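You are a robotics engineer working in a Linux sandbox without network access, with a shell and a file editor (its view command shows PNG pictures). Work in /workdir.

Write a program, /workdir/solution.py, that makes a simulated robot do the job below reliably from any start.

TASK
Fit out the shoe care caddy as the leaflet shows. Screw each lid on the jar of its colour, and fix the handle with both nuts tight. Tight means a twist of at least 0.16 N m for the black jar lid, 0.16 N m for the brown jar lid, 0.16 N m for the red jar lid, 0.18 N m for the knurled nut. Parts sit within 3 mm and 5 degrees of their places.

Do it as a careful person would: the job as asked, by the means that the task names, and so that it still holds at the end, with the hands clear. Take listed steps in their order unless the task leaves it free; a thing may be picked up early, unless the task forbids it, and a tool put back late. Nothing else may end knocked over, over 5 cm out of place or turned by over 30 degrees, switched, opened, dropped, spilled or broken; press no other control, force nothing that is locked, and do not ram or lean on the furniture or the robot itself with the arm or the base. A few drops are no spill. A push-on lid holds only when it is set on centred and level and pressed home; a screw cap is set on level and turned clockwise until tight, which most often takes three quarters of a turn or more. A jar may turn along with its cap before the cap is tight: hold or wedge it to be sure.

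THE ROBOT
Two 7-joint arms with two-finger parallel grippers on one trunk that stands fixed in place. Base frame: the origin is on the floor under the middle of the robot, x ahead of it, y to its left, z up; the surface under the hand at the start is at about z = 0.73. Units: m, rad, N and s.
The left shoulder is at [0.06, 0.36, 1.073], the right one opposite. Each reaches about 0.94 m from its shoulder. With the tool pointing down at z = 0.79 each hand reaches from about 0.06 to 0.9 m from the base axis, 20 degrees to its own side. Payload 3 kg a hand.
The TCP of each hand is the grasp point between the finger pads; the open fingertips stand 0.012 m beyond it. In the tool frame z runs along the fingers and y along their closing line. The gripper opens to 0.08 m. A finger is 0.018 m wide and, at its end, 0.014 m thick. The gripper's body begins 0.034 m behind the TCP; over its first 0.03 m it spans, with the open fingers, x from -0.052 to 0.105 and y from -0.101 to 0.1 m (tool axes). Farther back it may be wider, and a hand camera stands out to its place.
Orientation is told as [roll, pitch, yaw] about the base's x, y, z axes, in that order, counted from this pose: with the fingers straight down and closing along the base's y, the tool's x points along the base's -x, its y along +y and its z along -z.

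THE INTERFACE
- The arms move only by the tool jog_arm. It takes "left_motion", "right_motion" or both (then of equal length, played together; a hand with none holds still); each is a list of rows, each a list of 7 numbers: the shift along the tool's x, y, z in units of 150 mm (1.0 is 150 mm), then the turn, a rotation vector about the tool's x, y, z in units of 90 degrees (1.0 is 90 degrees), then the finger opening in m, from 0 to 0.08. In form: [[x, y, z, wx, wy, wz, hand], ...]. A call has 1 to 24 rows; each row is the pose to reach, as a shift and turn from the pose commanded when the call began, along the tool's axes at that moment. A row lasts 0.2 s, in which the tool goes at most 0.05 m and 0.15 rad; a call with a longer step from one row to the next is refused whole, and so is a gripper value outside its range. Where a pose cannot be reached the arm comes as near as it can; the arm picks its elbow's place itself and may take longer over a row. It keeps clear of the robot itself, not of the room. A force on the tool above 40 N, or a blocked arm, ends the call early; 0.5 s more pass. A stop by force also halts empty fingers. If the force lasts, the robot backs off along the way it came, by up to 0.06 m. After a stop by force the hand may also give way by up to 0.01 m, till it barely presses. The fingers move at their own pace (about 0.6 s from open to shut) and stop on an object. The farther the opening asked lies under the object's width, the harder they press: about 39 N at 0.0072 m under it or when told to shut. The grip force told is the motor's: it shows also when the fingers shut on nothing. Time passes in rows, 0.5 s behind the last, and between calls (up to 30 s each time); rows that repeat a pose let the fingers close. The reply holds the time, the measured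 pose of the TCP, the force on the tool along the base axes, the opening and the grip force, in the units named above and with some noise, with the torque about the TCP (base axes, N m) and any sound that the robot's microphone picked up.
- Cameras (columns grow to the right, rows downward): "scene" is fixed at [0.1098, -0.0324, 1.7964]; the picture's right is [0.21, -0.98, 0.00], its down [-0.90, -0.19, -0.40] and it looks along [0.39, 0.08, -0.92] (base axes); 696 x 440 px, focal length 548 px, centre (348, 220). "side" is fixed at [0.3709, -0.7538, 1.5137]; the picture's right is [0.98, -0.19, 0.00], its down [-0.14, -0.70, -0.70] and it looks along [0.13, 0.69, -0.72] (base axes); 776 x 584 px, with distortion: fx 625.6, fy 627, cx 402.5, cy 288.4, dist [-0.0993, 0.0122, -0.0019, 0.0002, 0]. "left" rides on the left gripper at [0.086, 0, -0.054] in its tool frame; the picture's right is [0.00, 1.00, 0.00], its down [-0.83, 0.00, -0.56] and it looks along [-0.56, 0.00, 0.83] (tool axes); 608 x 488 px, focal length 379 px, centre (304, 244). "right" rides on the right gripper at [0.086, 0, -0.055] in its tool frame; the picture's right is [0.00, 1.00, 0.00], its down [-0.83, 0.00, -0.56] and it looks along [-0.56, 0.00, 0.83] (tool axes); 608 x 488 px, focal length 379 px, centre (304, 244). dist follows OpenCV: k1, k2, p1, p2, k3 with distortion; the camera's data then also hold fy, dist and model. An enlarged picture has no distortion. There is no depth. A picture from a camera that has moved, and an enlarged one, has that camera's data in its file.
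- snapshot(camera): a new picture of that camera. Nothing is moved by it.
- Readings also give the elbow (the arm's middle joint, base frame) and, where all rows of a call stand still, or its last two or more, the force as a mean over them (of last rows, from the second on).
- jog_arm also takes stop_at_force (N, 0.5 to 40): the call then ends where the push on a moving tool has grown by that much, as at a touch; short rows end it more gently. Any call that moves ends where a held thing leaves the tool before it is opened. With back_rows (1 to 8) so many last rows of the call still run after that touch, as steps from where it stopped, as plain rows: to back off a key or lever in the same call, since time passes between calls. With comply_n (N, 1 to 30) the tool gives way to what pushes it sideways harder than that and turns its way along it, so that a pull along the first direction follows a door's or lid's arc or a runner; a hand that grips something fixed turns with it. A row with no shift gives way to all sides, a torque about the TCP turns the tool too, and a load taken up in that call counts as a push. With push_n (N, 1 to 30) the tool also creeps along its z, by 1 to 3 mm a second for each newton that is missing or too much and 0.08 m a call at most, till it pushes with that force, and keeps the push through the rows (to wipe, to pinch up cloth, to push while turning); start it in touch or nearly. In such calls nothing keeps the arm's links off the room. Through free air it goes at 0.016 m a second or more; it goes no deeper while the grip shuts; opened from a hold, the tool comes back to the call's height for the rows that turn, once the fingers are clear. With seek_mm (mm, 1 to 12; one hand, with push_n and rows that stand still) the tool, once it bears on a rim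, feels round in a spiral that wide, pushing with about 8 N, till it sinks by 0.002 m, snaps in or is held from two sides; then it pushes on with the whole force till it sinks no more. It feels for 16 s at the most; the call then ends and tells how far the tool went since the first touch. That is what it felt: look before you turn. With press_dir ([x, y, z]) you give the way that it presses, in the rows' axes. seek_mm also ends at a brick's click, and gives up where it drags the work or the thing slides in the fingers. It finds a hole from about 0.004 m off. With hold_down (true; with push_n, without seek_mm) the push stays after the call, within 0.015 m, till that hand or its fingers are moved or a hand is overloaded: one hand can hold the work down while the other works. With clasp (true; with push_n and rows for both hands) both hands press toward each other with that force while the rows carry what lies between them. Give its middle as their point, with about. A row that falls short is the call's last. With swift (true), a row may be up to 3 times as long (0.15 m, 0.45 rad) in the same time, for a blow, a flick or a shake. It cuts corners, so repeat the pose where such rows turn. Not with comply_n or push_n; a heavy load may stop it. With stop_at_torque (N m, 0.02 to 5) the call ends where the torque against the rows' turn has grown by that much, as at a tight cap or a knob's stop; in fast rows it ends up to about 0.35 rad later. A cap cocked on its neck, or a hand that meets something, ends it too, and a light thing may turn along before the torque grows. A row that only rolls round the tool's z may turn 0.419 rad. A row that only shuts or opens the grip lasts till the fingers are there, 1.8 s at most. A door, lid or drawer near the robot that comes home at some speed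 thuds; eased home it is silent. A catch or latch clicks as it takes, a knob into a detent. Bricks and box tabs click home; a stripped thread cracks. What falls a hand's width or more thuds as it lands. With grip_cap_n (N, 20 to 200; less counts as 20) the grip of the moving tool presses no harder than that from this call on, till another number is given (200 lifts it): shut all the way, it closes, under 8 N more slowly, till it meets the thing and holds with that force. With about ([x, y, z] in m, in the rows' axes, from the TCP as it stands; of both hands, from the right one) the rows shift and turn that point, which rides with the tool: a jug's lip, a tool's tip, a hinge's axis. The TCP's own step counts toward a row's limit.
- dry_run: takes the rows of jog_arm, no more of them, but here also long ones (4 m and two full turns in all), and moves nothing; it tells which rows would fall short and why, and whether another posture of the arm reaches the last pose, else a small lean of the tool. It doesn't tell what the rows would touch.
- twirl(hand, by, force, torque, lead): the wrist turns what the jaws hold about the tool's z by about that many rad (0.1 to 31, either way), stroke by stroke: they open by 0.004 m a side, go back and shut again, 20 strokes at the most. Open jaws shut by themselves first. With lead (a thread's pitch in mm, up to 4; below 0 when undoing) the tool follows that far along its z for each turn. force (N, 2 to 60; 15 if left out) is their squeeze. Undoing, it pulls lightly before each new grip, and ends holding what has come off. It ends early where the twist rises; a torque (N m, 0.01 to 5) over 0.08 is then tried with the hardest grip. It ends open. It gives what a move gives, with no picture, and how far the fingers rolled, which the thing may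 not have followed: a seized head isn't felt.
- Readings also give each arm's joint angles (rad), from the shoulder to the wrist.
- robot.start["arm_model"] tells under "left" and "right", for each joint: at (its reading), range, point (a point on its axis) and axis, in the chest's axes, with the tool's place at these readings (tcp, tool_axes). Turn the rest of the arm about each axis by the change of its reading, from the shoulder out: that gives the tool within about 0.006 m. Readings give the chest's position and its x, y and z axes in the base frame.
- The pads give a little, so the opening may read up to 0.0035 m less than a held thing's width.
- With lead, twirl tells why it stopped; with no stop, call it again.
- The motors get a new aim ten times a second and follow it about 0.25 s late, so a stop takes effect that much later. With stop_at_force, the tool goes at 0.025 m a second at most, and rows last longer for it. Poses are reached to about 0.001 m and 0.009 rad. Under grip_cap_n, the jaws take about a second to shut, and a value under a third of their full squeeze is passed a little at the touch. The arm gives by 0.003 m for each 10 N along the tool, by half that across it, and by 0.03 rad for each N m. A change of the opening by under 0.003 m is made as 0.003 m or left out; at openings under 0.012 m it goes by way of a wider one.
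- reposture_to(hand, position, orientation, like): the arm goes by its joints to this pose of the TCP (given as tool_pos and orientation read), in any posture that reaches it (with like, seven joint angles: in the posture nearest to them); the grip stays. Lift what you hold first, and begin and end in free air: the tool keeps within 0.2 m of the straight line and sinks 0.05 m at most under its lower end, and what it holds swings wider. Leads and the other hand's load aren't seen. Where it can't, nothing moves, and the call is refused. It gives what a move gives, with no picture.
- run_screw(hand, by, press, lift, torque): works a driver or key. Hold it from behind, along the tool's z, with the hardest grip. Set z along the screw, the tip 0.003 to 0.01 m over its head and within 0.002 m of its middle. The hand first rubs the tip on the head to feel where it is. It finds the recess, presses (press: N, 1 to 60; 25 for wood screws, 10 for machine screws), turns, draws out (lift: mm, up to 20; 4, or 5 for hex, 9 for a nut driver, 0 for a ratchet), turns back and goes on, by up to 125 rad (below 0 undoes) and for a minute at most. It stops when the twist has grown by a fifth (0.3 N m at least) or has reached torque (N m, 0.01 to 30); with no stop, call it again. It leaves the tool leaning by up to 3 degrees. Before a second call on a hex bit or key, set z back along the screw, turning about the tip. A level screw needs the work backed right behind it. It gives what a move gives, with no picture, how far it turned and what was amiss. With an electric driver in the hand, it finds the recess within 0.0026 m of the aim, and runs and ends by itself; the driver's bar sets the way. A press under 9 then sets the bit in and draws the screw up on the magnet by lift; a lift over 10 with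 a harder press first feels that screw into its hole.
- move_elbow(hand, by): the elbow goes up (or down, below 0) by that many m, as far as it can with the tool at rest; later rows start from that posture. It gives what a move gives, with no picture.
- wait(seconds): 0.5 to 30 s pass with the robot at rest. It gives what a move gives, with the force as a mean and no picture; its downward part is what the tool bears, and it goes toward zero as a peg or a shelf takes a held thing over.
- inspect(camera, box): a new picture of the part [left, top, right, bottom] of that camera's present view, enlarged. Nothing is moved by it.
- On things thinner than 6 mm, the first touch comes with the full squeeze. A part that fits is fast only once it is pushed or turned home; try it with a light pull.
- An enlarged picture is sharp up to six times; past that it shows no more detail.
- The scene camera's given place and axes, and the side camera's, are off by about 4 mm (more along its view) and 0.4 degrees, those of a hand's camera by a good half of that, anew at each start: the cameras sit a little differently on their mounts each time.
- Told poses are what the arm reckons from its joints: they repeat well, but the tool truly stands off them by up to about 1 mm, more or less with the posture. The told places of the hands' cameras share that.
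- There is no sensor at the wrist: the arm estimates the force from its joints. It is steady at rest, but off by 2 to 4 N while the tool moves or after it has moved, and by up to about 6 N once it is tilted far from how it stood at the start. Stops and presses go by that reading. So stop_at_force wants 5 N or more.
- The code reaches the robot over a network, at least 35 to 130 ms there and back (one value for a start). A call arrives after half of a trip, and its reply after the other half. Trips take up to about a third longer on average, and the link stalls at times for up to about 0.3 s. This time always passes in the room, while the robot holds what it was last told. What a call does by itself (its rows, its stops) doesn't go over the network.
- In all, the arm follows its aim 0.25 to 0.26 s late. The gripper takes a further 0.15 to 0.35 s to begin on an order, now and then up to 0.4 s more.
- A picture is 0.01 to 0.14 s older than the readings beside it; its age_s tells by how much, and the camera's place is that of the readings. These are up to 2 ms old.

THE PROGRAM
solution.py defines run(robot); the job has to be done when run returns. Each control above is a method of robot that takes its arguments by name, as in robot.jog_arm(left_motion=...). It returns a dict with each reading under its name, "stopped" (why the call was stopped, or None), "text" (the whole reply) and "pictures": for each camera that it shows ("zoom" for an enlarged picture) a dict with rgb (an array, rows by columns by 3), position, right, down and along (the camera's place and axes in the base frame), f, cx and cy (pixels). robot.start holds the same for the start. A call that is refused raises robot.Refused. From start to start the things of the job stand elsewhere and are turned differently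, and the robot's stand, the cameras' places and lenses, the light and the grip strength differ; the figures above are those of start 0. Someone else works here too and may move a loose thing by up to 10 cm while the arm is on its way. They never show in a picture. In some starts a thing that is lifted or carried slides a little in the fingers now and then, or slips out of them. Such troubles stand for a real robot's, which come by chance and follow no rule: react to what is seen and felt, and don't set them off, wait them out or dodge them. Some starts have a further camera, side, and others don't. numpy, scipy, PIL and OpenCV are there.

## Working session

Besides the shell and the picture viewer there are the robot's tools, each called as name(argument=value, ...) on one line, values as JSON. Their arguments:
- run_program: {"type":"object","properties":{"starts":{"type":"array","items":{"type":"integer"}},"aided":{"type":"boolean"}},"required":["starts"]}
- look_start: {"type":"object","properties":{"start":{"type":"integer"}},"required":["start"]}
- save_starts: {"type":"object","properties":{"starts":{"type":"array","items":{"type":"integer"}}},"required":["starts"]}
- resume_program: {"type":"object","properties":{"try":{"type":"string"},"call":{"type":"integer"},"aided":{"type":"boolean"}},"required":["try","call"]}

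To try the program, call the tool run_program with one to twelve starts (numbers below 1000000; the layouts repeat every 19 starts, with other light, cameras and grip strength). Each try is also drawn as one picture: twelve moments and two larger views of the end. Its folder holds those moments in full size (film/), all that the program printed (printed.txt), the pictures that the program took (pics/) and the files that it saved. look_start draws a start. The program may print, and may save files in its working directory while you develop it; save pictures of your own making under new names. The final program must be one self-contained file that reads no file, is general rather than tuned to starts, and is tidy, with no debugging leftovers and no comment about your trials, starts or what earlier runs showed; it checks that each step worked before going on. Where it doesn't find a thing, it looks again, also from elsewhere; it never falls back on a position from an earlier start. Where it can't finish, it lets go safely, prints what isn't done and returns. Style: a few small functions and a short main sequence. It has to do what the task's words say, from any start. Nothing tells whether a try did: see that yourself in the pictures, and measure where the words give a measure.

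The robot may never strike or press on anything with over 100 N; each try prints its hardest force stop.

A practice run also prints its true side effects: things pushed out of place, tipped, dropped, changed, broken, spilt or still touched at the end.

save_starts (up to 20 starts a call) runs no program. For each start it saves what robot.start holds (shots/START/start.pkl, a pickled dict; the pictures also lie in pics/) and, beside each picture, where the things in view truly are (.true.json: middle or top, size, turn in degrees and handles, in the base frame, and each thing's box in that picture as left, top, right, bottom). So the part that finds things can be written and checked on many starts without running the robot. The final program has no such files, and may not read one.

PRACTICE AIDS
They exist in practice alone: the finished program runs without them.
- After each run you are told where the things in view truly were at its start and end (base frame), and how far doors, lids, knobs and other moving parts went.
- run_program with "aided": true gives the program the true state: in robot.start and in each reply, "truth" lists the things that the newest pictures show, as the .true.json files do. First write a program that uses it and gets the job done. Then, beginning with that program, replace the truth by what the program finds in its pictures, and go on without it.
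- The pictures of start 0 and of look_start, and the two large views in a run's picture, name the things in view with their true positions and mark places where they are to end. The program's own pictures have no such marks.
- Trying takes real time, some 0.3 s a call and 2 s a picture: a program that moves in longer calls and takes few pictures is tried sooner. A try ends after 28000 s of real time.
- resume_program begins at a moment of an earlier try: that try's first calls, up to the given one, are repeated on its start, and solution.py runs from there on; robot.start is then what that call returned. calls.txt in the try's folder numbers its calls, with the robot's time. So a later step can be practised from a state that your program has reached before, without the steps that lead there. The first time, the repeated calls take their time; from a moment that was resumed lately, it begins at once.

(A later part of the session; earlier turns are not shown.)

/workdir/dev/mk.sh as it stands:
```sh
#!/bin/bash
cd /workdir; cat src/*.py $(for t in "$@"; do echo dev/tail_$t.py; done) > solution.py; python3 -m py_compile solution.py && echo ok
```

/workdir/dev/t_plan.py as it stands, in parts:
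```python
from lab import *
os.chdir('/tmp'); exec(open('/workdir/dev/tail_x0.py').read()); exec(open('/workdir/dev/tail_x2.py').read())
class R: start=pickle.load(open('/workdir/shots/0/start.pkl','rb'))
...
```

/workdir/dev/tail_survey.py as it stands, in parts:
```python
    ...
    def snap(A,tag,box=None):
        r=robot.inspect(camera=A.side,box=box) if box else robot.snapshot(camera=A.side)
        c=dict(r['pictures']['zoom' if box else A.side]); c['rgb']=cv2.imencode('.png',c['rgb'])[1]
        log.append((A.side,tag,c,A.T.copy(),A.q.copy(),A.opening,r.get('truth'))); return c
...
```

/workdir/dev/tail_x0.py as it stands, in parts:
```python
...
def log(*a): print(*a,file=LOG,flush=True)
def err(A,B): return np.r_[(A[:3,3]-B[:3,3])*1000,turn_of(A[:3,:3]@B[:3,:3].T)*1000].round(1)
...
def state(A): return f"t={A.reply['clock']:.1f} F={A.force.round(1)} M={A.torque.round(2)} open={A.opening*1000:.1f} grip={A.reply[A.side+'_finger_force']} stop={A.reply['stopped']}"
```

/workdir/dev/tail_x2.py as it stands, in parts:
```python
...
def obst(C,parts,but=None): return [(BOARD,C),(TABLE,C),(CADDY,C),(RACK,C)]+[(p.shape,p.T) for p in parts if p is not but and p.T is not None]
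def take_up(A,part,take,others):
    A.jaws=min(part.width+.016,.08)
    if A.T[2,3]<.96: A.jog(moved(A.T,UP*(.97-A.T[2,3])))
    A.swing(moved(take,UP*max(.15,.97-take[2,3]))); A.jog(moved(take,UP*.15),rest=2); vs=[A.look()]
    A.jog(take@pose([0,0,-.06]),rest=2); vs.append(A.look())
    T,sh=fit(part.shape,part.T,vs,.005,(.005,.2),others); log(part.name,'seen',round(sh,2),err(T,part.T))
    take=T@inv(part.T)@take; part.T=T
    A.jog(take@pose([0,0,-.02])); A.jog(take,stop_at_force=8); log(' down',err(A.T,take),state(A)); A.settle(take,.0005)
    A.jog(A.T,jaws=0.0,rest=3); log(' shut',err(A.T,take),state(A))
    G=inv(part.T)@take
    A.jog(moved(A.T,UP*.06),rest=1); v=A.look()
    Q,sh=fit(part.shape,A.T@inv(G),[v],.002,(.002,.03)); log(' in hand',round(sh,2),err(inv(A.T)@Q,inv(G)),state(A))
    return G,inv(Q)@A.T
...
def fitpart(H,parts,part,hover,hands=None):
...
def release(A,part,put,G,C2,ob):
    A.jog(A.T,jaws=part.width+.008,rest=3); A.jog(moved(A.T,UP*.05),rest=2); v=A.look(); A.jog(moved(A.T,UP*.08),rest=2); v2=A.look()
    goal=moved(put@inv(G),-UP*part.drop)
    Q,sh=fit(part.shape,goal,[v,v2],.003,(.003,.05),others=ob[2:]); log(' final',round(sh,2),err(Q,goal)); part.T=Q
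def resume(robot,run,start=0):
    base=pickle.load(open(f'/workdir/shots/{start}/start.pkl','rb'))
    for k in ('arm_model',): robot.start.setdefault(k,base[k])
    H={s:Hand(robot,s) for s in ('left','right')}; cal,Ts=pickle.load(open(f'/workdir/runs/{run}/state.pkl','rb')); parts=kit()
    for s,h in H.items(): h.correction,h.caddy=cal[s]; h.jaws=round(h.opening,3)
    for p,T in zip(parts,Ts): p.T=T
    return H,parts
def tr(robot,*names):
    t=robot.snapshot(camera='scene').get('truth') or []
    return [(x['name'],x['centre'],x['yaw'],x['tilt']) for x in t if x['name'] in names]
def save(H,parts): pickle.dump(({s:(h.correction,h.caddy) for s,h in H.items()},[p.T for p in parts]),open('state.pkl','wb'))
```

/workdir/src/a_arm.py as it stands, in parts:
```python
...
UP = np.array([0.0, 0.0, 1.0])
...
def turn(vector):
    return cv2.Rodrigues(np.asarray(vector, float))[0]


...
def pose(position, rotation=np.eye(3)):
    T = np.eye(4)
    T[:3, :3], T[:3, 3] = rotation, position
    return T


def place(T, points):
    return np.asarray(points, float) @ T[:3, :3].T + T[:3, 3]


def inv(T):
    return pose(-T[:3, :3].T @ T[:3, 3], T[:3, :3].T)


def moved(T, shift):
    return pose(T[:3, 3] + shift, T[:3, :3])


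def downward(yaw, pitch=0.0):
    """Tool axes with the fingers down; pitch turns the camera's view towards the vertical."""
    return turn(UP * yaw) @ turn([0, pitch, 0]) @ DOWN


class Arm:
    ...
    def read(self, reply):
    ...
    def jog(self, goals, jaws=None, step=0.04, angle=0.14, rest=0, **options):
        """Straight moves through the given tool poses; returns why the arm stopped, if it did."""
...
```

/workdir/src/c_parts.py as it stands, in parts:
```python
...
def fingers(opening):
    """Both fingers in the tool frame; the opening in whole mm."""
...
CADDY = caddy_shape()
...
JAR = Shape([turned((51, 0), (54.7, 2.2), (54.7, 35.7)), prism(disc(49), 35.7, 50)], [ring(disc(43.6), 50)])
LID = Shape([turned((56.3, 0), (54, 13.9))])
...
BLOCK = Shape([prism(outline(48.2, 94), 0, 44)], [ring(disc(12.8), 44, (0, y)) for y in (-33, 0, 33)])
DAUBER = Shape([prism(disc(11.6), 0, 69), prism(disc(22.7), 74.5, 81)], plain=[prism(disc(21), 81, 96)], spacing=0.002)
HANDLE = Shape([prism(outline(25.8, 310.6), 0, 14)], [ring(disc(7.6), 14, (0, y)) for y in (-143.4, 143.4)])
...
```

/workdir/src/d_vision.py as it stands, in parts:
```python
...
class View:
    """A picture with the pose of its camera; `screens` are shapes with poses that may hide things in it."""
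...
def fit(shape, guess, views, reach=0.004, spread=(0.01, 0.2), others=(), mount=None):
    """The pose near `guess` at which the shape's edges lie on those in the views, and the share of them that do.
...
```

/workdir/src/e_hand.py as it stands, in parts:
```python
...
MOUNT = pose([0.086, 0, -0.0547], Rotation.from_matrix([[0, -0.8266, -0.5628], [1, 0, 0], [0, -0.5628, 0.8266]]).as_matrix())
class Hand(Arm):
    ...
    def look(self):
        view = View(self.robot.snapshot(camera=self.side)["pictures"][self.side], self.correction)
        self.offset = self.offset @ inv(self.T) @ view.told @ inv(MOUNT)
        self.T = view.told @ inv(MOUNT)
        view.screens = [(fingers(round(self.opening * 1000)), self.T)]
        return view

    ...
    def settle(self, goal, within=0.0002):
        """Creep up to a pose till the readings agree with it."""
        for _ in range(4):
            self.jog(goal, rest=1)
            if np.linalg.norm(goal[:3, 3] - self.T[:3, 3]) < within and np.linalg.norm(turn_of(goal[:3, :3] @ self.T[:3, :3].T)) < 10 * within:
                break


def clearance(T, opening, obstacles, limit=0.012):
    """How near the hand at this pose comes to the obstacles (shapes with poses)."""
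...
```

```bash
cd /workdir; d=$(ls -d runs/* | tail -1); echo $d; cut -c1-250 $d/log.txt | grep -v '^left_\|^right_\|^chest'; tail -3 $d/calls.txt
```

```text
runs/013_start0
jar 0.870396376460013 [0.5363 0.0297 0.7503]
== brown lid 1.8296794172237387 left 0.3498405849999999
  take [  538.    236.    760.      0.      0.  -1047.2] put [ 535.7   29.3  805.9   -1.5   -0.1 1049. ]
brown lid seen 0.88 [  1.2  -0.9  -0.2 -18.2  -8.6  22.2]
 down [-0.1  0.3  0.2  2.6  2.2 -1.3] t=242.9 F=[ 1.   0.8 -0.3] M=[ 0.    0.1  -0.01] open=71.4 grip=0.0 stop=None
 shut [ 0.3 -0.2  0.5  2.6  2.2  4.7] t=248.6 F=[-0.2  1.1  0.6] M=[-0.09  0.05 -0.07] open=54.8 grip=38.6 stop=None
 in hand 0.9 [ 1.2  0.  -0.4 -0.6  9.5 -1.3] t=249.8 F=[ 1.5 -0.2  0.3] M=[ 0.13  0.21 -0.17] open=54.8 grip=38.9 stop=None
 in hand 0.78 [ 1.5  0.1 -0.5 -5.6 14.1 -1.4] t=254.9 F=[0.9 2.  0.8] M=[-0.29  0.09 -0.16] open=54.8 grip=39.6 stop=None
 in hand 0.79 [ 1.5  0.1 -0.6 -4.  13.1 -0.1] t=256.6 F=[-1.1 -0.3 -0.6] M=[ 0.03 -0.08  0.05] open=54.8 grip=39.1 stop=None
 caddy 0.78 [ 0.2 -0.2 -0.2 -1.3 -0.2  2.8]
jar 0.7901622783458465 [-0.4 -0.2 -0.1 -2.2  0.6 -0. ]
touch [-0.5  0.   5.5 -0.2 -1.5  5. ] t=263.0 F=[1.  0.8 1.3] M=[-0.08  0.16 -0.07] open=54.8 grip=38.8 stop=stopped in row 8 (left hand): the force on the tool changed by as much as was asked; the commanded pose now lies on the row's line, as far al
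[('brown cream jar', [0.534, 0.028, 0.774], -152.0, 0), ('brown jar lid', [0.534, 0.028, 0.801], 29.0, 0)]
turn [   0.6   -0.6    5.4   -3.5   -2.8 -494.5] t=265.4 F=[1.9 3.  7. ] M=[0.06 0.44 0.02] open=54.8 grip=39.3 stop=None
[('brown cream jar', [0.534, 0.028, 0.774], -156.0, 0), ('brown jar lid', [0.534, 0.028, 0.8], 1.0, 0)]
clock: 265.4
left joints allow a turn about the tool's z of: [5.411, -1.571]
turn [   0.4   -2.1    4.9   -1.2   -4.9 -993.5] t=267.2 F=[-0.8 -0.5  9.1] M=[-0.12  0.09 -0.05] open=54.8 grip=39.2 stop=None
[('brown cream jar', [0.534, 0.028, 0.774], -157.0, 0), ('brown jar lid', [0.534, 0.028, 0.8], -28.0, 0)]
turn [    0.4    -2.1     5.2     1.2    -9.5 -1079.5] t=268.4 F=[2.9 1.9 0.8] M=[-0.11 -0.05 -0.15] open=54.8 grip=39.0 stop=stopped in row 3 (left hand): the torque grew by the amount asked; the commanded pose is now the measured one
[('brown cream jar', [0.535, 0.028, 0.774], -158.0, 1), ('brown jar lid', [0.534, 0.028, 0.8], -33.0, 1)]
turn [    0.3    -4.      4.8    -1.7   -12.5 -1572.5] t=270.3 F=[ 2.  -2.2  8.3] M=[-0.16  0.42  0.01] open=54.8 grip=38.7 stop=None
[('brown cream jar', [0.535, 0.027, 0.774], -162.0, 0), ('brown jar lid', [0.535, 0.027, 0.799], -61.0, 0)]
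turn [   -0.5    -4.2     4.5    -4.    -11.4 -2077.5] t=272.1 F=[ 0.6 -1.   8. ] M=[-0.4   0.18 -0.14] open=54.8 grip=39.4 stop=None
[('brown cream jar', [0.535, 0.027, 0.774], -162.0, 0), ('brown jar lid', [0.535, 0.027, 0.799], -90.0, 0)]
turn [   -1.4    -4.2     4.4     2.6   -15.1 -2581.4] t=274.0 F=[-0.7 -2.7  9.8] M=[ 0.    0.28 -0.06] open=54.8 grip=38.7 stop=None
[('brown cream jar', [0.535, 0.027, 0.774], -163.0, 0), ('brown jar lid', [0.535, 0.027, 0.799], -119.0, 0)]
220 274.0 s jog_arm
221 274.1 s snapshot
222 274.1 s snapshot
```

```bash
cd /workdir; cat > dev/tail_x3.py <<'E'
def arc(A,centre,opening,ob):
    """free yaw range (hi, lo) for the tool over centre"""
    yaws=np.radians(np.arange(-360,360,5)); free=[clearance(pose(centre,downward(y)),opening,[(CADDY,A.caddy)],.004)>.003 for y in yaws[:72]]*2
    return [(int(np.degrees(y))) for y,f in zip(yaws[36:108],free[36:108]) if not f]
def run(robot):
    H,parts=resume(robot,'012_start0'); A=H['left']; jar,lid=parts[5],parts[8]
    ob=obst(A.caddy,parts,jar); v=A.look(); A.jog(moved(A.T,-UP*.07),rest=2); v2=A.look()
    jar.T,sh=fit(JAR,pose([.5355,.030,.7495]),[v,v2],.003,(.005,.005,.001,.005,.005,.01),ob[2:]); log('jar',sh,jar.T[:3,3])
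    lid.spot=inv(A.caddy)@pose(jar.T[:3,3]+[0,0,.038])
    A,put,G,C2,ob,vs=fitpart(H,parts,lid,.03,[A])
    J,sh=fit(JAR,jar.T,vs,.002,(.002,.002,.001,.005,.005,.01),obst(A.caddy,parts,jar)[2:]); log('jar',sh,err(J,jar.T))
    Q,sh=fit(LID,A.T@inv(G),[vs[1]],.002,(.002,.03)); G=inv(Q)@A.T
    put=pose(J[:3,3]+UP*.038,Q[:3,:3]); put[:3,:3]=turn(UP*np.arctan2(Q[1,0],Q[0,0])); put=put@G
    log('blocked',arc(A,put[:3,3]+UP*.004,.063,ob))
    A.settle(moved(put,UP*.016)); A.look(); save(H,parts)
    A.jog(moved(put,-UP*.003),step=.002,stop_at_force=6); log('touch',err(A.T,put),state(A)); log(tr(robot,'brown jar lid','brown cream jar'))
    centre=(A.T@inv(G))[:3,3]+UP*.0189
    def rel():
        t=tr(robot,'brown jar lid','brown cream jar'); return f"jar {t[0][1:]} lid {t[1][1:]} rel {(t[1][2]-t[0][2])%360}"
    for k in range(5):
        A.jog(A.T,jaws=.064,rest=2); A.jog(pose(centre,downward(2.0))); A.settle(pose(centre,downward(2.0)),.0004); A.jog(A.T,jaws=0.0,rest=3); log('shut',state(A))
        for j in range(3):
            A.jog(A.T@pose([0,0,0],turn(UP*.5)),angle=.1,push_n=20,rest=2); log(' turn',err(A.T,pose(centre,downward(2.0))),state(A),rel())
        centre[2]=A.T[2,3]+.0005
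    A.look()
E
dev/mk.sh x0 x2 x3
```

```text
ok
```

resume_program(try="012_start0", call=179, aided=true)

```text
start 0: the program ran to its end; ended at 347 s after 92 calls; force stops 0; side effects: caddy lid brown is still touched; picture: runs/014_start0/film.png
truly, at the start (base frame, m): long divider middle [0.441, -0.009, 0.763], turned -90.0 degrees; short divider middle [0.473, -0.214, 0.763], turned -90.0 degrees; short divider middle [0.473, -0.256, 0.763], turned -90.0 degrees; short divider middle [0.473, -0.298, 0.763], turned -90.0 degrees; black cream jar middle [0.621, 0.393, 0.763], turned 10.0 degrees; black cream dauber middle [0.388, -0.234, 0.789], turned -90.0 degrees; brown cream jar middle [0.527, 0.347, 0.766], turned -124.0 degrees; brown cream dauber middle [0.388, -0.289, 0.789], turned -90.0 degrees; red cream jar middle [0.375, 0.398, 0.762], turned -29.0 degrees; red cream dauber middle [0.388, -0.344, 0.789], turned -90.0 degrees; dauber block middle [0.558, -0.254, 0.763], turned -90.0 degrees; shine sponge middle [0.724, -0.301, 0.754], turned 131.0 degrees; horsehair brush middle [0.591, -0.391, 0.763], turned -175.0 degrees; caddy handle middle [0.385, -0.009, 0.748], turned -90.0 degrees; black jar lid middle [0.655, 0.239, 0.748], turned -113.0 degrees; brown jar lid middle [0.538, 0.236, 0.748], turned -90.0 degrees
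truly, at the end (base frame, m): long divider middle [0.569, 0.003, 0.771], turned -89.0 degrees; short divider middle [0.535, 0.071, 0.771], turned 92.0 degrees; short divider middle [0.536, 0.002, 0.771], turned 91.0 degrees; short divider middle [0.538, -0.067, 0.771], turned 92.0 degrees; black cream jar middle [0.621, 0.393, 0.763], turned 10.0 degrees; black cream dauber middle [0.388, -0.234, 0.789], turned -90.0 degrees; brown cream jar middle [0.541, 0.034, 0.774], turned -168.0 degrees; brown cream dauber middle [0.388, -0.289, 0.789], turned -90.0 degrees; red cream jar middle [0.375, 0.398, 0.761], turned -29.0 degrees; red cream dauber middle [0.388, -0.344, 0.789], turned -90.0 degrees; dauber block middle [0.558, -0.254, 0.763], turned -90.0 degrees; shine sponge middle [0.724, -0.301, 0.754], turned 131.0 degrees; horsehair brush middle [0.591, -0.391, 0.763], turned -175.0 degrees; caddy handle middle [0.385, -0.009, 0.748], turned -90.0 degrees; black jar lid middle [0.655, 0.239, 0.748], turned -113.0 degrees; brown jar lid middle [0.541, 0.034, 0.796], turned -22.0 degrees
```

```bash
cd /workdir; d=$(ls -d runs/* | tail -1); echo $d; cut -c1-270 $d/log.txt | grep -v '^left_\|^right_\|^chest' | tail -28; tail -3 $d/calls.txt
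```

```text
runs/014_start0
 in hand 0.92 [ 0.9  0.2 -1.4 -4.8 13.6 -1.8] t=248.7 F=[0.6 0.1 0. ] M=[ 0.01  0.14 -0.14] open=54.4 grip=38.8 stop=None
 in hand 0.79 [ 1.1  0.2 -1.3 -9.  15.6 -1.8] t=253.8 F=[2.1 1.2 0. ] M=[-0.17  0.34 -0.16] open=54.4 grip=38.9 stop=None
 in hand 0.75 [ 1.2  0.2 -1.5 -6.4 15.4  0.1] t=255.6 F=[-0.4 -0.3  1. ] M=[ 0.1   0.09 -0.1 ] open=54.4 grip=38.9 stop=None
 caddy 0.83 [-0.1 -0.3  0.2 -0.9  0.9  1.6]
jar 0.8128276979830527 [-0.5 -0.4 -0.1 -3.   0.9 -0.1]
blocked [-180, -125, -119, -115, -110, -105, -100, -95, -25, -20, -14, -10, -5, 0, 155, 160, 165, 170, 175]
touch [-0.2 -0.   5.8  1.7 -2.   0.1] t=261.9 F=[ 0.4 -0.5  1.4] M=[ 0.03  0.06 -0.04] open=54.4 grip=38.5 stop=stopped in row 7 (left hand): the force on the tool changed by as much as was asked; the commanded pose now lies on the row's line, as far along as the tool g
[('brown cream jar', [0.534, 0.029, 0.774], -154.0, 0), ('brown jar lid', [0.534, 0.029, 0.8], 30.0, 0)]
shut t=271.2 F=[-0.5 -0.8  1. ] M=[ 0.21  0.01 -0.13] open=54.8 grip=39.4 stop=None
 turn [   0.6   -0.7   -0.6   -4.1   -2.2 -498.2] t=273.4 F=[-2.5  2.3 19.6] M=[ 0.03  0.44 -0.01] open=54.8 grip=38.8 stop=None jar ([0.536, 0.03, 0.774], -155.0, 0) lid ([0.536, 0.03, 0.8], 1.0, 0) rel 156.0
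 turn [   0.7   -1.1   -0.9   -3.8   -3.4 -995.2] t=275.6 F=[-6.1  2.6 18.9] M=[ 0.17 -0.04 -0.08] open=54.8 grip=38.7 stop=None jar ([0.536, 0.029, 0.774], -156.0, 0) lid ([0.536, 0.029, 0.8], -27.0, 0) rel 129.0
 turn [    1.4    -1.4    -1.3    -2.6    -3.1 -1493.2] t=278.1 F=[-4.8  4.1 20.2] M=[0.06 0.19 0.05] open=54.8 grip=38.9 stop=None jar ([0.537, 0.029, 0.774], -156.0, 0) lid ([0.538, 0.029, 0.799], -56.0, 0) rel 100.0
shut t=289.0 F=[ 0.3  1.7 -0.6] M=[-0.07  0.13 -0.08] open=54.0 grip=39.2 stop=None
 turn [  -0.1   -1.3    0.5   -3.5   -0.1 -495.2] t=291.2 F=[-4.5  4.5 20.3] M=[ 0.11  0.42 -0.14] open=54.0 grip=38.5 stop=None jar ([0.535, 0.031, 0.774], -157.0, 0) lid ([0.535, 0.031, 0.799], -84.0, 0) rel 73.0
 turn [   0.7   -1.3    0.2   -4.7   -1.2 -995.2] t=293.5 F=[-5.2  2.1 20. ] M=[ 0.41  0.17 -0.02] open=54.0 grip=39.0 stop=None jar ([0.537, 0.031, 0.774], -160.0, 0) lid ([0.538, 0.031, 0.799], -113.0, 0) rel 47.0
 turn [    0.3    -0.9    -0.1    -2.     -1.1 -1493.2] t=295.7 F=[-4.3  4.2 18.8] M=[0.14 0.32 0.09] open=54.0 grip=39.0 stop=None jar ([0.539, 0.031, 0.774], -161.0, 0) lid ([0.539, 0.031, 0.798], -141.0, 0) rel 20.0
shut t=304.8 F=[0.7 1.1 0.6] M=[-0.09  0.17 -0.11] open=54.4 grip=38.9 stop=None
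 turn [   1.1   -0.4   -0.3   -2.     3.3 -498.2] t=307.0 F=[-3.1  2.5 21.2] M=[ 0.08  0.17 -0.14] open=54.4 grip=39.0 stop=None jar ([0.536, 0.031, 0.774], -161.0, 0) lid ([0.536, 0.031, 0.798], -167.0, 0) rel 354.0
 turn [   0.7   -0.5   -0.8   -3.1    6.  -997.2] t=309.2 F=[-5.1  3.2 19.4] M=[ 0.18  0.19 -0.17] open=54.4 grip=39.6 stop=None jar ([0.537, 0.031, 0.774], -161.0, 0) lid ([0.537, 0.031, 0.798], 164.0, 0) rel 325.0
 turn [    0.7    -0.6    -1.3    -1.6     7.  -1498.2] t=311.5 F=[-5.8  4.2 20.8] M=[0.19 0.12 0.04] open=54.4 grip=39.0 stop=None jar ([0.538, 0.031, 0.774], -161.0, 0) lid ([0.538, 0.031, 0.798], 135.0, 0) rel 296.0
shut t=322.4 F=[ 3.4 -0.4  0.7] M=[-0.04  0.02  0.01] open=54.4 grip=39.2 stop=None
 turn [   1.1   -0.6    0.5    3.     4.2 -498.2] t=324.6 F=[-4.3  3.1 19.3] M=[ 0.16  0.21 -0.06] open=54.4 grip=38.5 stop=None jar ([0.536, 0.034, 0.774], -162.0, 0) lid ([0.537, 0.034, 0.797], 111.0, 0) rel 273.0
 turn [   0.7   -0.8    0.2    0.9    3.6 -999.2] t=326.8 F=[-6.5  3.6 20.7] M=[ 0.17 -0.06 -0.05] open=54.4 grip=38.0 stop=None jar ([0.538, 0.033, 0.774], -164.0, 0) lid ([0.538, 0.033, 0.797], 82.0, 0) rel 246.0
 turn [    1.     -0.2    -0.1     1.9     3.5 -1498.2] t=329.1 F=[-5.6  6.3 19.7] M=[ 0.02 -0.01 -0.05] open=54.4 grip=38.2 stop=None jar ([0.541, 0.032, 0.774], -166.0, 0) lid ([0.541, 0.032, 0.797], 54.0, 0) rel 220.0
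shut t=340.2 F=[-0.2  0.4  0.8] M=[ 0.01 -0.02 -0.11] open=54.4 grip=39.0 stop=None
 turn [  -0.8   -0.7   -0.3   -4.     2.9 -492.2] t=342.4 F=[-5.1  1.5 18.4] M=[ 0.18  0.57 -0.03] open=54.4 grip=39.2 stop=None jar ([0.535, 0.036, 0.774], -161.0, 0) lid ([0.535, 0.036, 0.796], 35.0, 0) rel 196.0
 turn [   0.6   -0.6   -1.     0.9    3.6 -994.2] t=344.6 F=[-6.5  4.  20.4] M=[0.28 0.29 0.03] open=54.4 grip=39.2 stop=None jar ([0.539, 0.035, 0.774], -166.0, 0) lid ([0.54, 0.035, 0.796], 7.0, 0) rel 173.0
 turn [   -0.8     0.4    -1.3     1.8     3.5 -1491.2] t=346.9 F=[-7.5  6.9 18.7] M=[ 0.2  -0.07  0.03] open=54.4 grip=38.8 stop=None jar ([0.541, 0.034, 0.774], -168.0, 0) lid ([0.541, 0.034, 0.796], -22.0, 0) rel 146.0
269 346.9 s jog_arm
270 347.0 s snapshot
271 347.0 s snapshot
```

```bash
cd /workdir; grep -n "jog_arm" runs/014_start0/calls.txt | sed -n '1,3p' ; awk '$2>255 && $2<266' runs/014_start0/calls.txt; cat > dev/tail_x3.py <<'E'
def run(robot):
    H,parts=resume(robot,'014_start0'); A=H['left']; jar,lid=parts[5],parts[8]; A.jaws=0.0
    C=A.caddy; L=pose([.535,.029,.7945]); ob=[(CADDY,C)]+[(p.shape,p.T) for p in parts[:4]]
    def rel():
        t={x['name']:x for x in TR[0]}; j,l=t['brown cream jar'],t['brown jar lid']; return f"jar {j['centre'][:2]} {j['yaw']} lid {l['centre'][2]} rel {(l['yaw']-j['yaw'])%360} long {t['long divider']['centre'][:2]} {t['long divider']['yaw']}"
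    TR=[None]; snap=robot.snapshot
    def see(tag):
        nonlocal L
        r=snap(camera='left'); TR[0]=r['truth']; v=View(r['pictures']['left'],A.correction); A.offset=A.offset@inv(A.T)@v.told@inv(MOUNT); A.T=v.told@inv(MOUNT); v.screens=[(fingers(round(A.opening*1000)),A.T)]
        L,sh=fit(LID,pose(L[:3,3]),[v],.003,(.003,.003,.003,.004,.004,.001))
        log(f"{tag:7s} lid {(L[:3,3]*1000).round(1)} {sh:.2f} inhand {(place(inv(A.T),L[:3,3])*1000).round(1)} F={A.force.round(0)} Mz={A.torque[2]:.2f} op={A.opening*1000:.1f} {(A.reply['stopped'] or '')[:45]}",rel() if tag in('turned','start') else '')
    see('start')
    for k in range(8):
        A.jog(A.T,jaws=.068,rest=2)
        goal=pose(L[:3,3]+UP*.0195,downward(2.2)); A.jog(goal); A.settle(goal,.0004); see('back')
        A.jog(A.T,jaws=0.0,rest=2); see('shut')
        about=pose(L[:3,3]); A.jog([about@pose([0,0,0],turn(-UP*a))@inv(about)@A.T for a in np.arange(.1,1.75,.1)],angle=.11,push_n=20,stop_at_torque=.25,rest=1); see('turned'); log('        yaw',np.arctan2(-A.T[0,1],A.T[1,1]).round(2))
        A.jog(moved(A.T,UP*max(A.force[2],0)*.0003),rest=1); see('unload')
E
dev/mk.sh x0 x2 x3
```

```text
35:35 54.3 s jog_arm
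37:37 56.0 s jog_arm
39:39 57.2 s jog_arm
199 255.6 s jog_arm
200 255.7 s snapshot
201 256.9 s jog_arm
202 257.9 s jog_arm
203 258.9 s jog_arm
204 259.9 s jog_arm
205 259.9 s snapshot
206 261.9 s jog_arm
207 262.0 s snapshot
208 263.4 s jog_arm
209 265.5 s jog_arm
ok
```

resume_program(try="014_start0", call=206, aided=true)

```text
start 0: the program ran to its end; ended at 387 s after 102 calls; force stops 0; side effects: caddy lid brown is still touched; picture: runs/015_start0/film.png
truly, at the start (base frame, m): long divider middle [0.441, -0.009, 0.763], turned -90.0 degrees; short divider middle [0.473, -0.214, 0.763], turned -90.0 degrees; short divider middle [0.473, -0.256, 0.763], turned -90.0 degrees; short divider middle [0.473, -0.298, 0.763], turned -90.0 degrees; black cream jar middle [0.621, 0.393, 0.763], turned 10.0 degrees; black cream dauber middle [0.388, -0.234, 0.789], turned -90.0 degrees; brown cream jar middle [0.527, 0.347, 0.766], turned -124.0 degrees; brown cream dauber middle [0.388, -0.289, 0.789], turned -90.0 degrees; red cream jar middle [0.375, 0.398, 0.762], turned -29.0 degrees; red cream dauber middle [0.388, -0.344, 0.789], turned -90.0 degrees; dauber block middle [0.558, -0.254, 0.763], turned -90.0 degrees; shine sponge middle [0.724, -0.301, 0.754], turned 131.0 degrees; horsehair brush middle [0.591, -0.391, 0.763], turned -175.0 degrees; caddy handle middle [0.385, -0.009, 0.748], turned -90.0 degrees; black jar lid middle [0.655, 0.239, 0.748], turned -113.0 degrees; brown jar lid middle [0.538, 0.236, 0.748], turned -90.0 degrees
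truly, at the end (base frame, m): long divider middle [0.571, -0.008, 0.771], turned -90.0 degrees; short divider middle [0.538, 0.061, 0.771], turned 90.0 degrees; short divider middle [0.538, -0.009, 0.771], turned 90.0 degrees; short divider middle [0.538, -0.078, 0.771], turned 90.0 degrees; black cream jar middle [0.621, 0.393, 0.763], turned 10.0 degrees; black cream dauber middle [0.388, -0.234, 0.789], turned -90.0 degrees; brown cream jar middle [0.544, 0.031, 0.774], turned 138.0 degrees; brown cream dauber middle [0.388, -0.289, 0.789], turned -90.0 degrees; red cream jar middle [0.375, 0.398, 0.761], turned -29.0 degrees; red cream dauber middle [0.388, -0.344, 0.789], turned -90.0 degrees; dauber block middle [0.558, -0.254, 0.763], turned -90.0 degrees; shine sponge middle [0.724, -0.301, 0.754], turned 131.0 degrees; horsehair brush middle [0.591, -0.391, 0.763], turned -175.0 degrees; caddy handle middle [0.385, -0.009, 0.748], turned -90.0 degrees; black jar lid middle [0.655, 0.239, 0.748], turned -113.0 degrees; brown jar lid middle [0.544, 0.031, 0.794], turned 149.0 degrees
```

```bash
cd /workdir; d=$(ls -d runs/* | tail -1); echo $d; cut -c1-230 $d/log.txt; tail -1 $d/calls.txt
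```

```text
runs/015_start0
start   lid [535.3  29.4 794.5] 0.79 inhand [ 1.1  0.2 17.3] F=[ 0. -0.  1.] Mz=-0.04 op=54.4 stopped in row 7 (left hand): the force on th jar [0.534, 0.029] -154.0 lid 0.8 rel 184.0 long [0.571, -0.01] -90.0
back    lid [534.7  29.5 794.3] 0.78 inhand [-1.6  0.7 19.6] F=[1. 0. 0.] Mz=0.02 op=68.4  
shut    lid [535.1  30.  794.2] 0.83 inhand [-1.7 -0.  19.6] F=[0. 1. 0.] Mz=-0.08 op=54.4  
turned  lid [536.4  29.5 793.5] 0.87 inhand [-1.4  0.1 19.2] F=[-1.  0. 19.] Mz=-0.15 op=54.4  jar [0.535, 0.029] -155.0 lid 0.799 rel 87.0 long [0.571, -0.01] -90.0
        yaw 0.51
unload  lid [536.2  29.5 793.5] 0.87 inhand [-1.4  0.  19.2] F=[ 3. -1.  7.] Mz=-0.13 op=54.4  
back    lid [536.   28.7 793.2] 0.78 inhand [-1.   1.7 19.9] F=[ 1. -1. -0.] Mz=-0.10 op=68.4  
shut    lid [537.2  29.8 793.1] 0.82 inhand [-1.1  0.  19.9] F=[ 1. -1. -0.] Mz=-0.05 op=54.4  
turned  lid [538.5  29.7 792.4] 0.85 inhand [-1.   0.1 19.7] F=[-2.  0. 19.] Mz=0.13 op=54.4  jar [0.537, 0.029] -156.0 lid 0.798 rel 351.0 long [0.571, -0.01] -90.0
        yaw 0.51
unload  lid [538.5  29.7 792.5] 0.84 inhand [-1.   0.1 19.7] F=[ 2. -1.  7.] Mz=0.11 op=54.4  
back    lid [537.9  29.6 792. ] 0.75 inhand [-1.7  0.8 19.4] F=[1. 0. 0.] Mz=-0.03 op=68.4  
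shut    lid [538.5  30.  792. ] 0.80 inhand [-1.7  0.  19.4] F=[1. 0. 0.] Mz=-0.04 op=54.4  
turned  lid [539.4  29.7 791.3] 0.86 inhand [-1.4  0.1 19.1] F=[-1.  0. 19.] Mz=-0.10 op=54.4  jar [0.538, 0.029] -156.0 lid 0.797 rel 254.0 long [0.571, -0.01] -90.0
        yaw 0.5
unload  lid [539.3  29.8 791.3] 0.86 inhand [-1.5  0.1 19.1] F=[ 2. -1.  8.] Mz=-0.13 op=54.4  
back    lid [538.5  30.  790.9] 0.77 inhand [-2.3  0.8 19.7] F=[ 0. -0. -0.] Mz=-0.09 op=67.3  
shut    lid [539.5  30.1 791.2] 0.80 inhand [-1.3  0.  20.8] F=[-0.  0.  2.] Mz=-0.03 op=54.4  
turned  lid [540.4  29.8 790.2] 0.84 inhand [-1.   0.1 20.5] F=[-0.  2. 17.] Mz=-0.10 op=54.4  jar [0.539, 0.029] -157.0 lid 0.796 rel 158.0 long [0.571, -0.009] -90.0
        yaw 0.51
unload  lid [540.3  29.8 790.3] 0.84 inhand [-1.   0.1 20.5] F=[4. 1. 6.] Mz=-0.11 op=54.4  
back    lid [539.5  29.9 790. ] 0.77 inhand [-2.   0.6 19.9] F=[0. 0. 2.] Mz=0.02 op=68.4  
shut    lid [539.9  30.1 790. ] 0.81 inhand [-2.  0. 20.] F=[0. 0. 1.] Mz=0.00 op=54.4  
turned  lid [541.6  30.1 789.2] 0.83 inhand [-1.8  0.1 19.8] F=[-2. -0. 16.] Mz=-0.01 op=54.4  jar [0.541, 0.03] -158.0 lid 0.795 rel 62.0 long [0.571, -0.009] -90.0
        yaw 0.5
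unload  lid [541.5  30.  789.3] 0.83 inhand [-1.7  0.1 19.7] F=[-0.  0.  8.] Mz=-0.05 op=54.4  
back    lid [541.2  30.7 789. ] 0.74 inhand [-1.8 -0.1 20. ] F=[1. 2. 1.] Mz=0.03 op=68.4  
shut    lid [541.2  30.5 788.8] 0.77 inhand [-1.9 -0.1 20. ] F=[1. 1. 0.] Mz=0.04 op=54.4  
turned  lid [542.8  29.9 788.7] 0.79 inhand [-1.5  0.1 19.6] F=[-2.  2. 21.] Mz=-0.16 op=54.4  jar [0.542, 0.03] 155.0 lid 0.794 rel 12.0 long [0.571, -0.009] -90.0
        yaw 0.51
unload  lid [542.2  30.2 788.6] 0.81 inhand [-1.6  0.1 19.6] F=[2. 0. 7.] Mz=-0.24 op=54.4  
back    lid [541.7  30.6 788.1] 0.69 inhand [-1.4  0.5 19.9] F=[1. 2. 1.] Mz=-0.18 op=68.4  
shut    lid [542.2  30.7 788.3] 0.72 inhand [-1.1  0.  19.7] F=[1. 2. 1.] Mz=-0.19 op=54.4  
turned  lid [543.2  30.8 788.5] 0.71 inhand [-1.3  0.  19.7] F=[-1. -0.  2.] Mz=-0.09 op=54.4 stopped in row 3 (left hand): the torque grew jar [0.543, 0.03] 147.0 lid 0.795 rel 12.0 long [0.571, -0.009] -90.0
        yaw 2.06
unload  lid [543.2  30.8 788.6] 0.72 inhand [-1.2  0.  19.6] F=[-0.  0.  1.] Mz=-0.11 op=54.4  
back    lid [543.4  30.9 788.4] 0.68 inhand [ 0.   0.6 19.7] F=[ 0.  1. -1.] Mz=-0.23 op=68.4  
shut    lid [543.7  31.  788.5] 0.70 inhand [ 0.1 -0.1 19.6] F=[ 0.  0. -1.] Mz=-0.22 op=54.4  
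turned  lid [544.1  31.2 788.4] 0.76 inhand [ 0.1 -0.  19.6] F=[0. 2. 3.] Mz=-0.15 op=54.4 stopped in row 3 (left hand): the torque grew jar [0.544, 0.031] 138.0 lid 0.794 rel 11.0 long [0.571, -0.008] -90.0
        yaw 2.03
unload  lid [544.1  31.3 788.4] 0.72 inhand [ 0.1 -0.1 19.6] F=[1. 2. 1.] Mz=-0.16 op=54.4  
308 387.1 s snapshot
```

```bash
cd /workdir; cp runs/014_start0/state.pkl runs/015_start0/; cat > dev/tail_x3.py <<'E'
def run(robot):
    H,parts=resume(robot,'014_start0'); A=H['left']; A.jaws=0.0; A.look()
    def rel():
        t={x['name']:x for x in robot.snapshot(camera='left')['truth']}; j,l=t['brown cream jar'],t['brown jar lid']; return f"jar {j['centre'][:2]} {j['yaw']} rel {(l['yaw']-j['yaw'])%360} long {t['long divider']['centre'][:2]} {t['long divider']['yaw']}"
    yaw=lambda: np.arctan2(-A.T[0,1],A.T[1,1])
    def stroke(by,angle,**o):
        y=yaw(); A.jog(A.T@pose([0,0,0],turn(UP*by)),angle=angle,**o); return round(y-yaw(),2)
    c=np.array([.5385,.026,A.T[2,3]]); A.jog(pose(c,downward(2.0))); log(rel())
    A.jog(A.T,jaws=.068,rest=2); A.jog(pose(c+UP*.04,downward(2.0)))
    for th in (.03,.06,.1,.15):
        out=[]
        for _ in range(4):
            out.append(stroke(1.2,.1,stop_at_torque=th)); A.jog(pose(c+UP*.04,downward(2.0)))
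        log('air',th,out)
    for N in (10,20,30):
        for th in (.1,.15,.2,.25,.3,.35,.4,.5):
            A.jog(pose(c,downward(2.0)),jaws=.068,rest=1); A.jog(A.T,jaws=0.0,rest=2)
            d=stroke(.5,.05,push_n=N,stop_at_torque=th); s=A.reply['stopped']; F=A.force[2]; m=A.torque[2]; snd=[l for l in A.reply['text'].split('\n') if 'sound' in l or 'heard' in l]
            A.jog(moved(A.T,UP*max(A.force[2],0)*.0004),rest=1); log(N,th,d,bool(s),round(F),m,A.force[2],snd,rel() if not s else '')
            A.jog(pose(c,A.T[:3,:3])); A.jog(A.T,jaws=.068,rest=2)
            if not s: break
E
dev/mk.sh x0 x2 x3
```

```text
ok
```

resume_program(try="015_start0", call=307, aided=true)

```text
start 0: the program ran to its end; ended at 606 s after 142 calls; force stops 0; side effects: none; picture: runs/016_start0/film.png
truly, at the start (base frame, m): long divider middle [0.441, -0.009, 0.763], turned -90.0 degrees; short divider middle [0.473, -0.214, 0.763], turned -90.0 degrees; short divider middle [0.473, -0.256, 0.763], turned -90.0 degrees; short divider middle [0.473, -0.298, 0.763], turned -90.0 degrees; black cream jar middle [0.621, 0.393, 0.763], turned 10.0 degrees; black cream dauber middle [0.388, -0.234, 0.789], turned -90.0 degrees; brown cream jar middle [0.527, 0.347, 0.766], turned -124.0 degrees; brown cream dauber middle [0.388, -0.289, 0.789], turned -90.0 degrees; red cream jar middle [0.375, 0.398, 0.762], turned -29.0 degrees; red cream dauber middle [0.388, -0.344, 0.789], turned -90.0 degrees; dauber block middle [0.558, -0.254, 0.763], turned -90.0 degrees; shine sponge middle [0.724, -0.301, 0.754], turned 131.0 degrees; horsehair brush middle [0.591, -0.391, 0.763], turned -175.0 degrees; caddy handle middle [0.385, -0.009,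 0.748], turned -90.0 degrees; black jar lid middle [0.655, 0.239, 0.748], turned -113.0 degrees; brown jar lid middle [0.538, 0.236, 0.748], turned -90.0 degrees
truly, at the end (base frame, m): long divider middle [0.571, -0.009, 0.771], turned -90.0 degrees; short divider middle [0.539, 0.06, 0.771], turned 90.0 degrees; short divider middle [0.538, -0.009, 0.771], turned 89.0 degrees; short divider middle [0.538, -0.078, 0.771], turned 90.0 degrees; black cream jar middle [0.621, 0.394, 0.762], turned 10.0 degrees; black cream dauber middle [0.388, -0.234, 0.789], turned -90.0 degrees; brown cream jar middle [0.538, 0.022, 0.774], turned -47.0 degrees; brown cream dauber middle [0.388, -0.289, 0.789], turned -90.0 degrees; red cream jar middle [0.375, 0.399, 0.761], turned -29.0 degrees; red cream dauber middle [0.388, -0.344, 0.789], turned -90.0 degrees; dauber block middle [0.558, -0.254, 0.763], turned -90.0 degrees; shine sponge middle [0.724, -0.301, 0.754], turned 131.0 degrees; horsehair brush middle [0.591, -0.391, 0.763], turned -175.0 degrees; caddy handle middle [0.385, -0.009, 0.748], turned -90.0 degrees; black jar lid middle [0.655, 0.239, 0.748], turned -113.0 degrees; brown jar lid middle [0.538, 0.022, 0.794], turned -43.0 degrees
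```

```bash
cd /workdir; d=$(ls -d runs/* | tail -1); echo $d; cut -c1-230 $d/log.txt; tail -1 $d/calls.txt
```

```text
runs/016_start0
jar [0.539, 0.026] 136.0 rel 11.0 long [0.571, -0.008] -90.0
air 0.03 [np.float64(0.68), np.float64(0.06), np.float64(0.08), np.float64(0.16)]
air 0.06 [np.float64(0.14), np.float64(0.66), np.float64(1.21), np.float64(0.74)]
air 0.1 [np.float64(1.2), np.float64(1.21), np.float64(1.2), np.float64(1.2)]
air 0.15 [np.float64(1.2), np.float64(1.21), np.float64(1.2), np.float64(1.2)]
10 0.1 0.32 True 2 -0.09 1.3 [] 
10 0.15 0.05 True 1 0.1 0.8 [] 
10 0.2 0.5 False 12 0.05 0.7 [] jar [0.538, 0.025] 86.0 rel 12.0 long [0.571, -0.008] -90.0
20 0.1 0.04 True 1 -0.16 0.1 [] 
20 0.15 0.13 True 2 -0.04 0.9 [] 
20 0.2 0.11 True 0 -0.1 0.3 [] 
20 0.25 0.1 True 0 -0.03 0.1 [] 
20 0.3 0.2 True 1 -0.13 0.8 [] 
20 0.35 0.49 False 20 0.16 4.3 [] jar [0.539, 0.024] 24.0 rel 12.0 long [0.571, -0.008] -90.0
30 0.1 0.02 True 3 0.0 1.6 [] 
30 0.15 0.07 True 1 -0.25 0.2 [] 
30 0.2 0.05 True 0 -0.18 -1.0 [] 
30 0.25 0.13 True 4 -0.04 0.0 [] 
30 0.3 0.27 True 0 -0.03 0.0 [] 
30 0.35 0.26 True 1 -0.12 0.5 [] 
30 0.4 0.1 True 4 0.13 2.0 [] 
30 0.5 0.48 False 30 0.35 4.3 [] jar [0.538, 0.022] -47.0 rel 4.0 long [0.571, -0.009] -90.0
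449 605.7 s jog_arm
```

```bash
cd /workdir; python3 - <<'E'
s=open('dev/tail_x2.py').read()
s=s.replace("""T,sh=fit(part.shape,part.T,vs,.005,(.005,.2),others); log(part.name,'seen',round(sh,2),err(T,part.T))""",
"""T,sh=fit(part.shape,part.T,vs,.005,(.005,.005,.002,.003,.003,.2),others); log(part.name,'seen',round(sh,2),err(T,part.T))""")
s=s.replace("A.settle(take,.0005)\n","\n")
open('dev/tail_x2.py','w').write(s)
E
cat > dev/tail_x3.py <<'E'
def run(robot):
    H,parts=resume(robot,'012_start0')
    parts[5].T=pose([.535,.030,.749]); parts[-2].T=pose([.5794,.1767,.7417])
    for part in parts[10:17]:
        A,put,G,C2,ob,vs=fitpart(H,parts,part,.045)
        Q,sh=fit(part.shape,A.T@inv(G),[vs[1]],.002,(.002,.03))
        goal=put@inv(G)
        if part.shape is DAUBER:
            B,sh=fit(BLOCK,parts[12].T,vs,.003,(.002,.002,.001,.004,.004,.02),[o for o in ob[2:] if o[0] is not BLOCK]); log(' block',sh,err(B,parts[12].T))
            holes=place(B,[[0,y,.014] for y in (-.033,0,.033)]); goal=pose(holes[np.argmin(np.linalg.norm(holes-goal[:3,3],axis=1))],goal[:3,:3])
        if part.shape is not HANDLE: G=inv(Q)@A.T
        put=goal@G
        A.settle(moved(put,UP*.034),.0003); A.jog(moved(put,-UP*(.012 if not part.drop else 0)),step=.005,stop_at_force=8); log(' put',err(A.T,put),state(A))
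        if not part.drop: put=A.T.copy()
        release(A,part,put,G,C2,ob); save(H,parts)
    part=parts[-2]; A,put,G,C2,ob,vs=fitpart(H,parts,part,.02)
    Q,sh=fit(part.shape,A.T@inv(G),[vs[1]],.002,(.002,.03)); goal=put@inv(G); G=inv(Q)@A.T; put=goal@G
    A.settle(moved(put,UP*.014)); A.look(); A.jog(moved(put,-UP*.002),step=.002,stop_at_force=6); log('touch',err(A.T,put),state(A)); A.look(); save(H,parts)
E
dev/mk.sh x0 x2 x3
```

```text
ok
```

resume_program(try="012_start0", call=179, aided=true)

```text
start 0: the program crashed; ended at 335 s after 80 calls; force stops 0; side effects: none; picture: runs/017_start0/film.png
truly, at the start (base frame, m): long divider middle [0.441, -0.009, 0.763], turned -90.0 degrees; short divider middle [0.473, -0.214, 0.763], turned -90.0 degrees; short divider middle [0.473, -0.256, 0.763], turned -90.0 degrees; short divider middle [0.473, -0.298, 0.763], turned -90.0 degrees; black cream jar middle [0.621, 0.393, 0.763], turned 10.0 degrees; black cream dauber middle [0.388, -0.234, 0.789], turned -90.0 degrees; brown cream jar middle [0.527, 0.347, 0.766], turned -124.0 degrees; brown cream dauber middle [0.388, -0.289, 0.789], turned -90.0 degrees; red cream jar middle [0.375, 0.398, 0.762], turned -29.0 degrees; red cream dauber middle [0.388, -0.344, 0.789], turned -90.0 degrees; dauber block middle [0.558, -0.254, 0.763], turned -90.0 degrees; shine sponge middle [0.724, -0.301, 0.754], turned 131.0 degrees; horsehair brush middle [0.591, -0.391, 0.763], turned -175.0 degrees; caddy handle middle [0.385, -0.009, 0.748], turned -90.0 degrees; black jar lid middle [0.655, 0.239, 0.748], turned -113.0 degrees; brown jar lid middle [0.538, 0.236, 0.748], turned -90.0 degrees
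truly, at the end (base frame, m): long divider middle [0.57, -0.01, 0.771], turned -90.0 degrees; short divider middle [0.537, 0.06, 0.771], turned 90.0 degrees; short divider middle [0.537, -0.009, 0.771], turned 90.0 degrees; short divider middle [0.538, -0.079, 0.771], turned 90.0 degrees; black cream jar middle [0.621, 0.393, 0.763], turned 10.0 degrees; black cream dauber middle [0.388, -0.234, 0.789], turned -90.0 degrees; brown cream jar middle [0.535, 0.03, 0.774], turned -153.0 degrees; brown cream dauber middle [0.388, -0.289, 0.789], turned -90.0 degrees; red cream jar middle [0.375, 0.398, 0.761], turned -29.0 degrees; red cream dauber middle [0.388, -0.344, 0.789], turned -90.0 degrees; dauber block middle [0.584, -0.345, 0.763], turned -93.0 degrees; shine sponge middle [0.538, -0.113, 0.773], turned -88.0 degrees; horsehair brush middle [0.603, -0.062, 0.771], turned -90.0 degrees; caddy handle middle [0.385, -0.009, 0.748], turned -90.0 degrees; black jar lid middle [0.655, 0.239, 0.748], turned -113.0 degrees; brown jar lid middle [0.538, 0.236, 0.748], turned -90.0 degrees
Traceback (most recent call last):
  File "solution.py", line 599, in run
    A,put,G,C2,ob,vs=fitpart(H,parts,part,.045)
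                     ~~~~~~~^^^^^^^^^^^^^^^^^^^
  File "solution.py", line 577, in fitpart
    G,Gm=take_up(A,part,take,ob[2:]); put=A.caddy@inv(C)@put
         ~~~~~~~^^^^^^^^^^^^^^^^^^^^
  File "solution.py", line 552, in take_up
    A.swing(moved(take,UP*max(.15,.97-take[2,3]))); A.jog(moved(take,UP*.15),rest=2); vs=[A.look()]
    ~~~~~~~^^^^^^^^^^^^^^^^^^^^^^^^^^^^^^^^^^^^^^^
  File "solution.py", line 139, in swing
    self.read(self.robot.reposture_to(hand=self.side, position=goal[:3, 3].tolist(), orientation=angles.tolist(), like=q.tolist()))
              ~~~~~~~~~~~~~~~~~~~~~~~^^^^^^^^^^^^^^^^^^^^^^^^^^^^^^^^^^^^^^^^^^^^^^^^^^^^^^^^^^^^^^^^^^^^^^^^^^^^^^^^^^^^^^^^^^^^^
Refused: it found no way there; nothing moved
```

```bash
cd /workdir; d=$(ls -d runs/* | tail -1); echo $d; cut -c1-150 $d/log.txt | grep -v '^ down\|^  take'; tail -1 $d/calls.txt
```

```text
runs/017_start0
== sponge 1.5338217980533915 right 0.527417183
sponge seen 0.74 [ 0.9 -0.5 -1.   0.6 -0.1  4.7]
 shut [-0.  -0.3  0.8 -2.8 -4.  -3. ] t=246.7 F=[ 0.9 -0.8  4.7] M=[ 0.14  0.07 -0.09] open=33.3 grip=39.1 stop=None
 in hand 0.43 [-0.1  0.2  0.7 -0.6 14.  -1. ] t=247.9 F=[ 0.8 -0.9  0.8] M=[ 0.05 -0.13 -0.04] open=33.3 grip=38.6 stop=None
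 in hand 0.45 [-0.1 -0.4  0.7  6.  14.3  7.7] t=254.2 F=[ 1.  -1.8  1. ] M=[ 0.25 -0.12 -0.02] open=33.3 grip=38.7 stop=None
 in hand 0.44 [-0.1  1.   0.7  0.7 14.7 -0.9] t=255.9 F=[ 0.6 -1.8  1.1] M=[ 0.1   0.1  -0.03] open=33.3 grip=38.9 stop=None
 caddy 0.83 [-0.2 -0.7  0.1  0.5 -0.4  1.5]
 put [-0.7 -0.1  0.1  0.9 -0.2  5. ] t=262.2 F=[ 0.7 -1.4  1.6] M=[0.17 0.07 0.04] open=33.3 grip=38.5 stop=None
 final 0.81 [-0.3 -0.2  0.6 -3.4  2.9 30.3]
== brush 1.7264432574729875 right 1.1035758629999999
brush seen 0.91 [ 0.3 -0.4  0.9 -0.8  0.4  1.7]
 shut [-0.2  0.4 -1.  -3.7 -1.5 -4.2] t=278.1 F=[-0.2 -1.4  1.8] M=[ 0.2  -0.25  0.11] open=47.4 grip=39.1 stop=None
 in hand 0.9 [ 0.3  0.1 -0.9  2.1  1.8 -4.9] t=279.3 F=[ 0.7 -2.1 -1.2] M=[ 0.29  0.02 -0.2 ] open=47.4 grip=38.6 stop=None
 in hand 0.86 [ 0.2  0.3 -0.9 -1.2  0.7 -3.6] t=283.4 F=[ 0.2 -1.4  0.2] M=[ 0.17 -0.18  0.04] open=47.4 grip=38.4 stop=None
 in hand 0.86 [ 0.1  0.2 -1.   0.3 -1.5 -4.3] t=285.1 F=[ 0.2 -1.2 -0.5] M=[ 0.05 -0.21 -0.11] open=47.4 grip=38.7 stop=None
 caddy 0.85 [-0.2 -0.5  0.  -0.6 -0.3  2.1]
 put [ 0.3 -0.9  0.7 -0.6 -6.2 -2. ] t=291.3 F=[ 0.9 -1.1  1.9] M=[ 0.03  0.09 -0.04] open=47.4 grip=38.5 stop=None
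 final 0.88 [ 0.3 -0.9  1.3 -5.5  8.  -0.8]
== dauber block 3.4345434080601343 right 0.5276158130000002
dauber block seen 0.86 [ 0.2 -0.9  0.6 -0.5  0.   2.7]
 shut [-0.1  0.2 -0.8  0.2  1.3  6.7] t=307.1 F=[-0.5 -1.8  2.6] M=[ 0.01 -0.23  0.13] open=0.0 grip=27.2 stop=None
 in hand 0.44 [-0.  -0.9  1.5 13.8 -3.3  5.4] t=308.2 F=[-0.5 -0.6  0.3] M=[-0.15 -0.24 -0.25] open=0.0 grip=27.3 stop=None
 in hand 0.37 [ 0.2 -0.2  0.5 -4.5  2.9 -3.9] t=315.6 F=[ 0.2 -0.5  0.7] M=[ 0.06 -0.18 -0.13] open=0.0 grip=27.4 stop=None
 in hand 0.46 [-0.7  1.3 -1.5 16.2 10.2 -2.2] t=317.3 F=[-0.4 -0.2  2.1] M=[ 0.19 -0.12  0.06] open=0.0 grip=27.3 stop=None
 caddy 0.79 [ 0.4 -0.1  0.5  0.4  0.6  0.2]
 put [-0.2  0.  -0.   2.1 -0.9  1.9] t=322.4 F=[-0.8 -1.2  1.4] M=[ 0.32 -0.2  -0.02] open=0.0 grip=27.3 stop=None
 final 0.45 [  0.7  -0.5  -1.5 -13.2  11.6  -5.2]
== black dauber 1.5309361234605174 left 2.6451171970000003
258 334.6 s reposture_to
```

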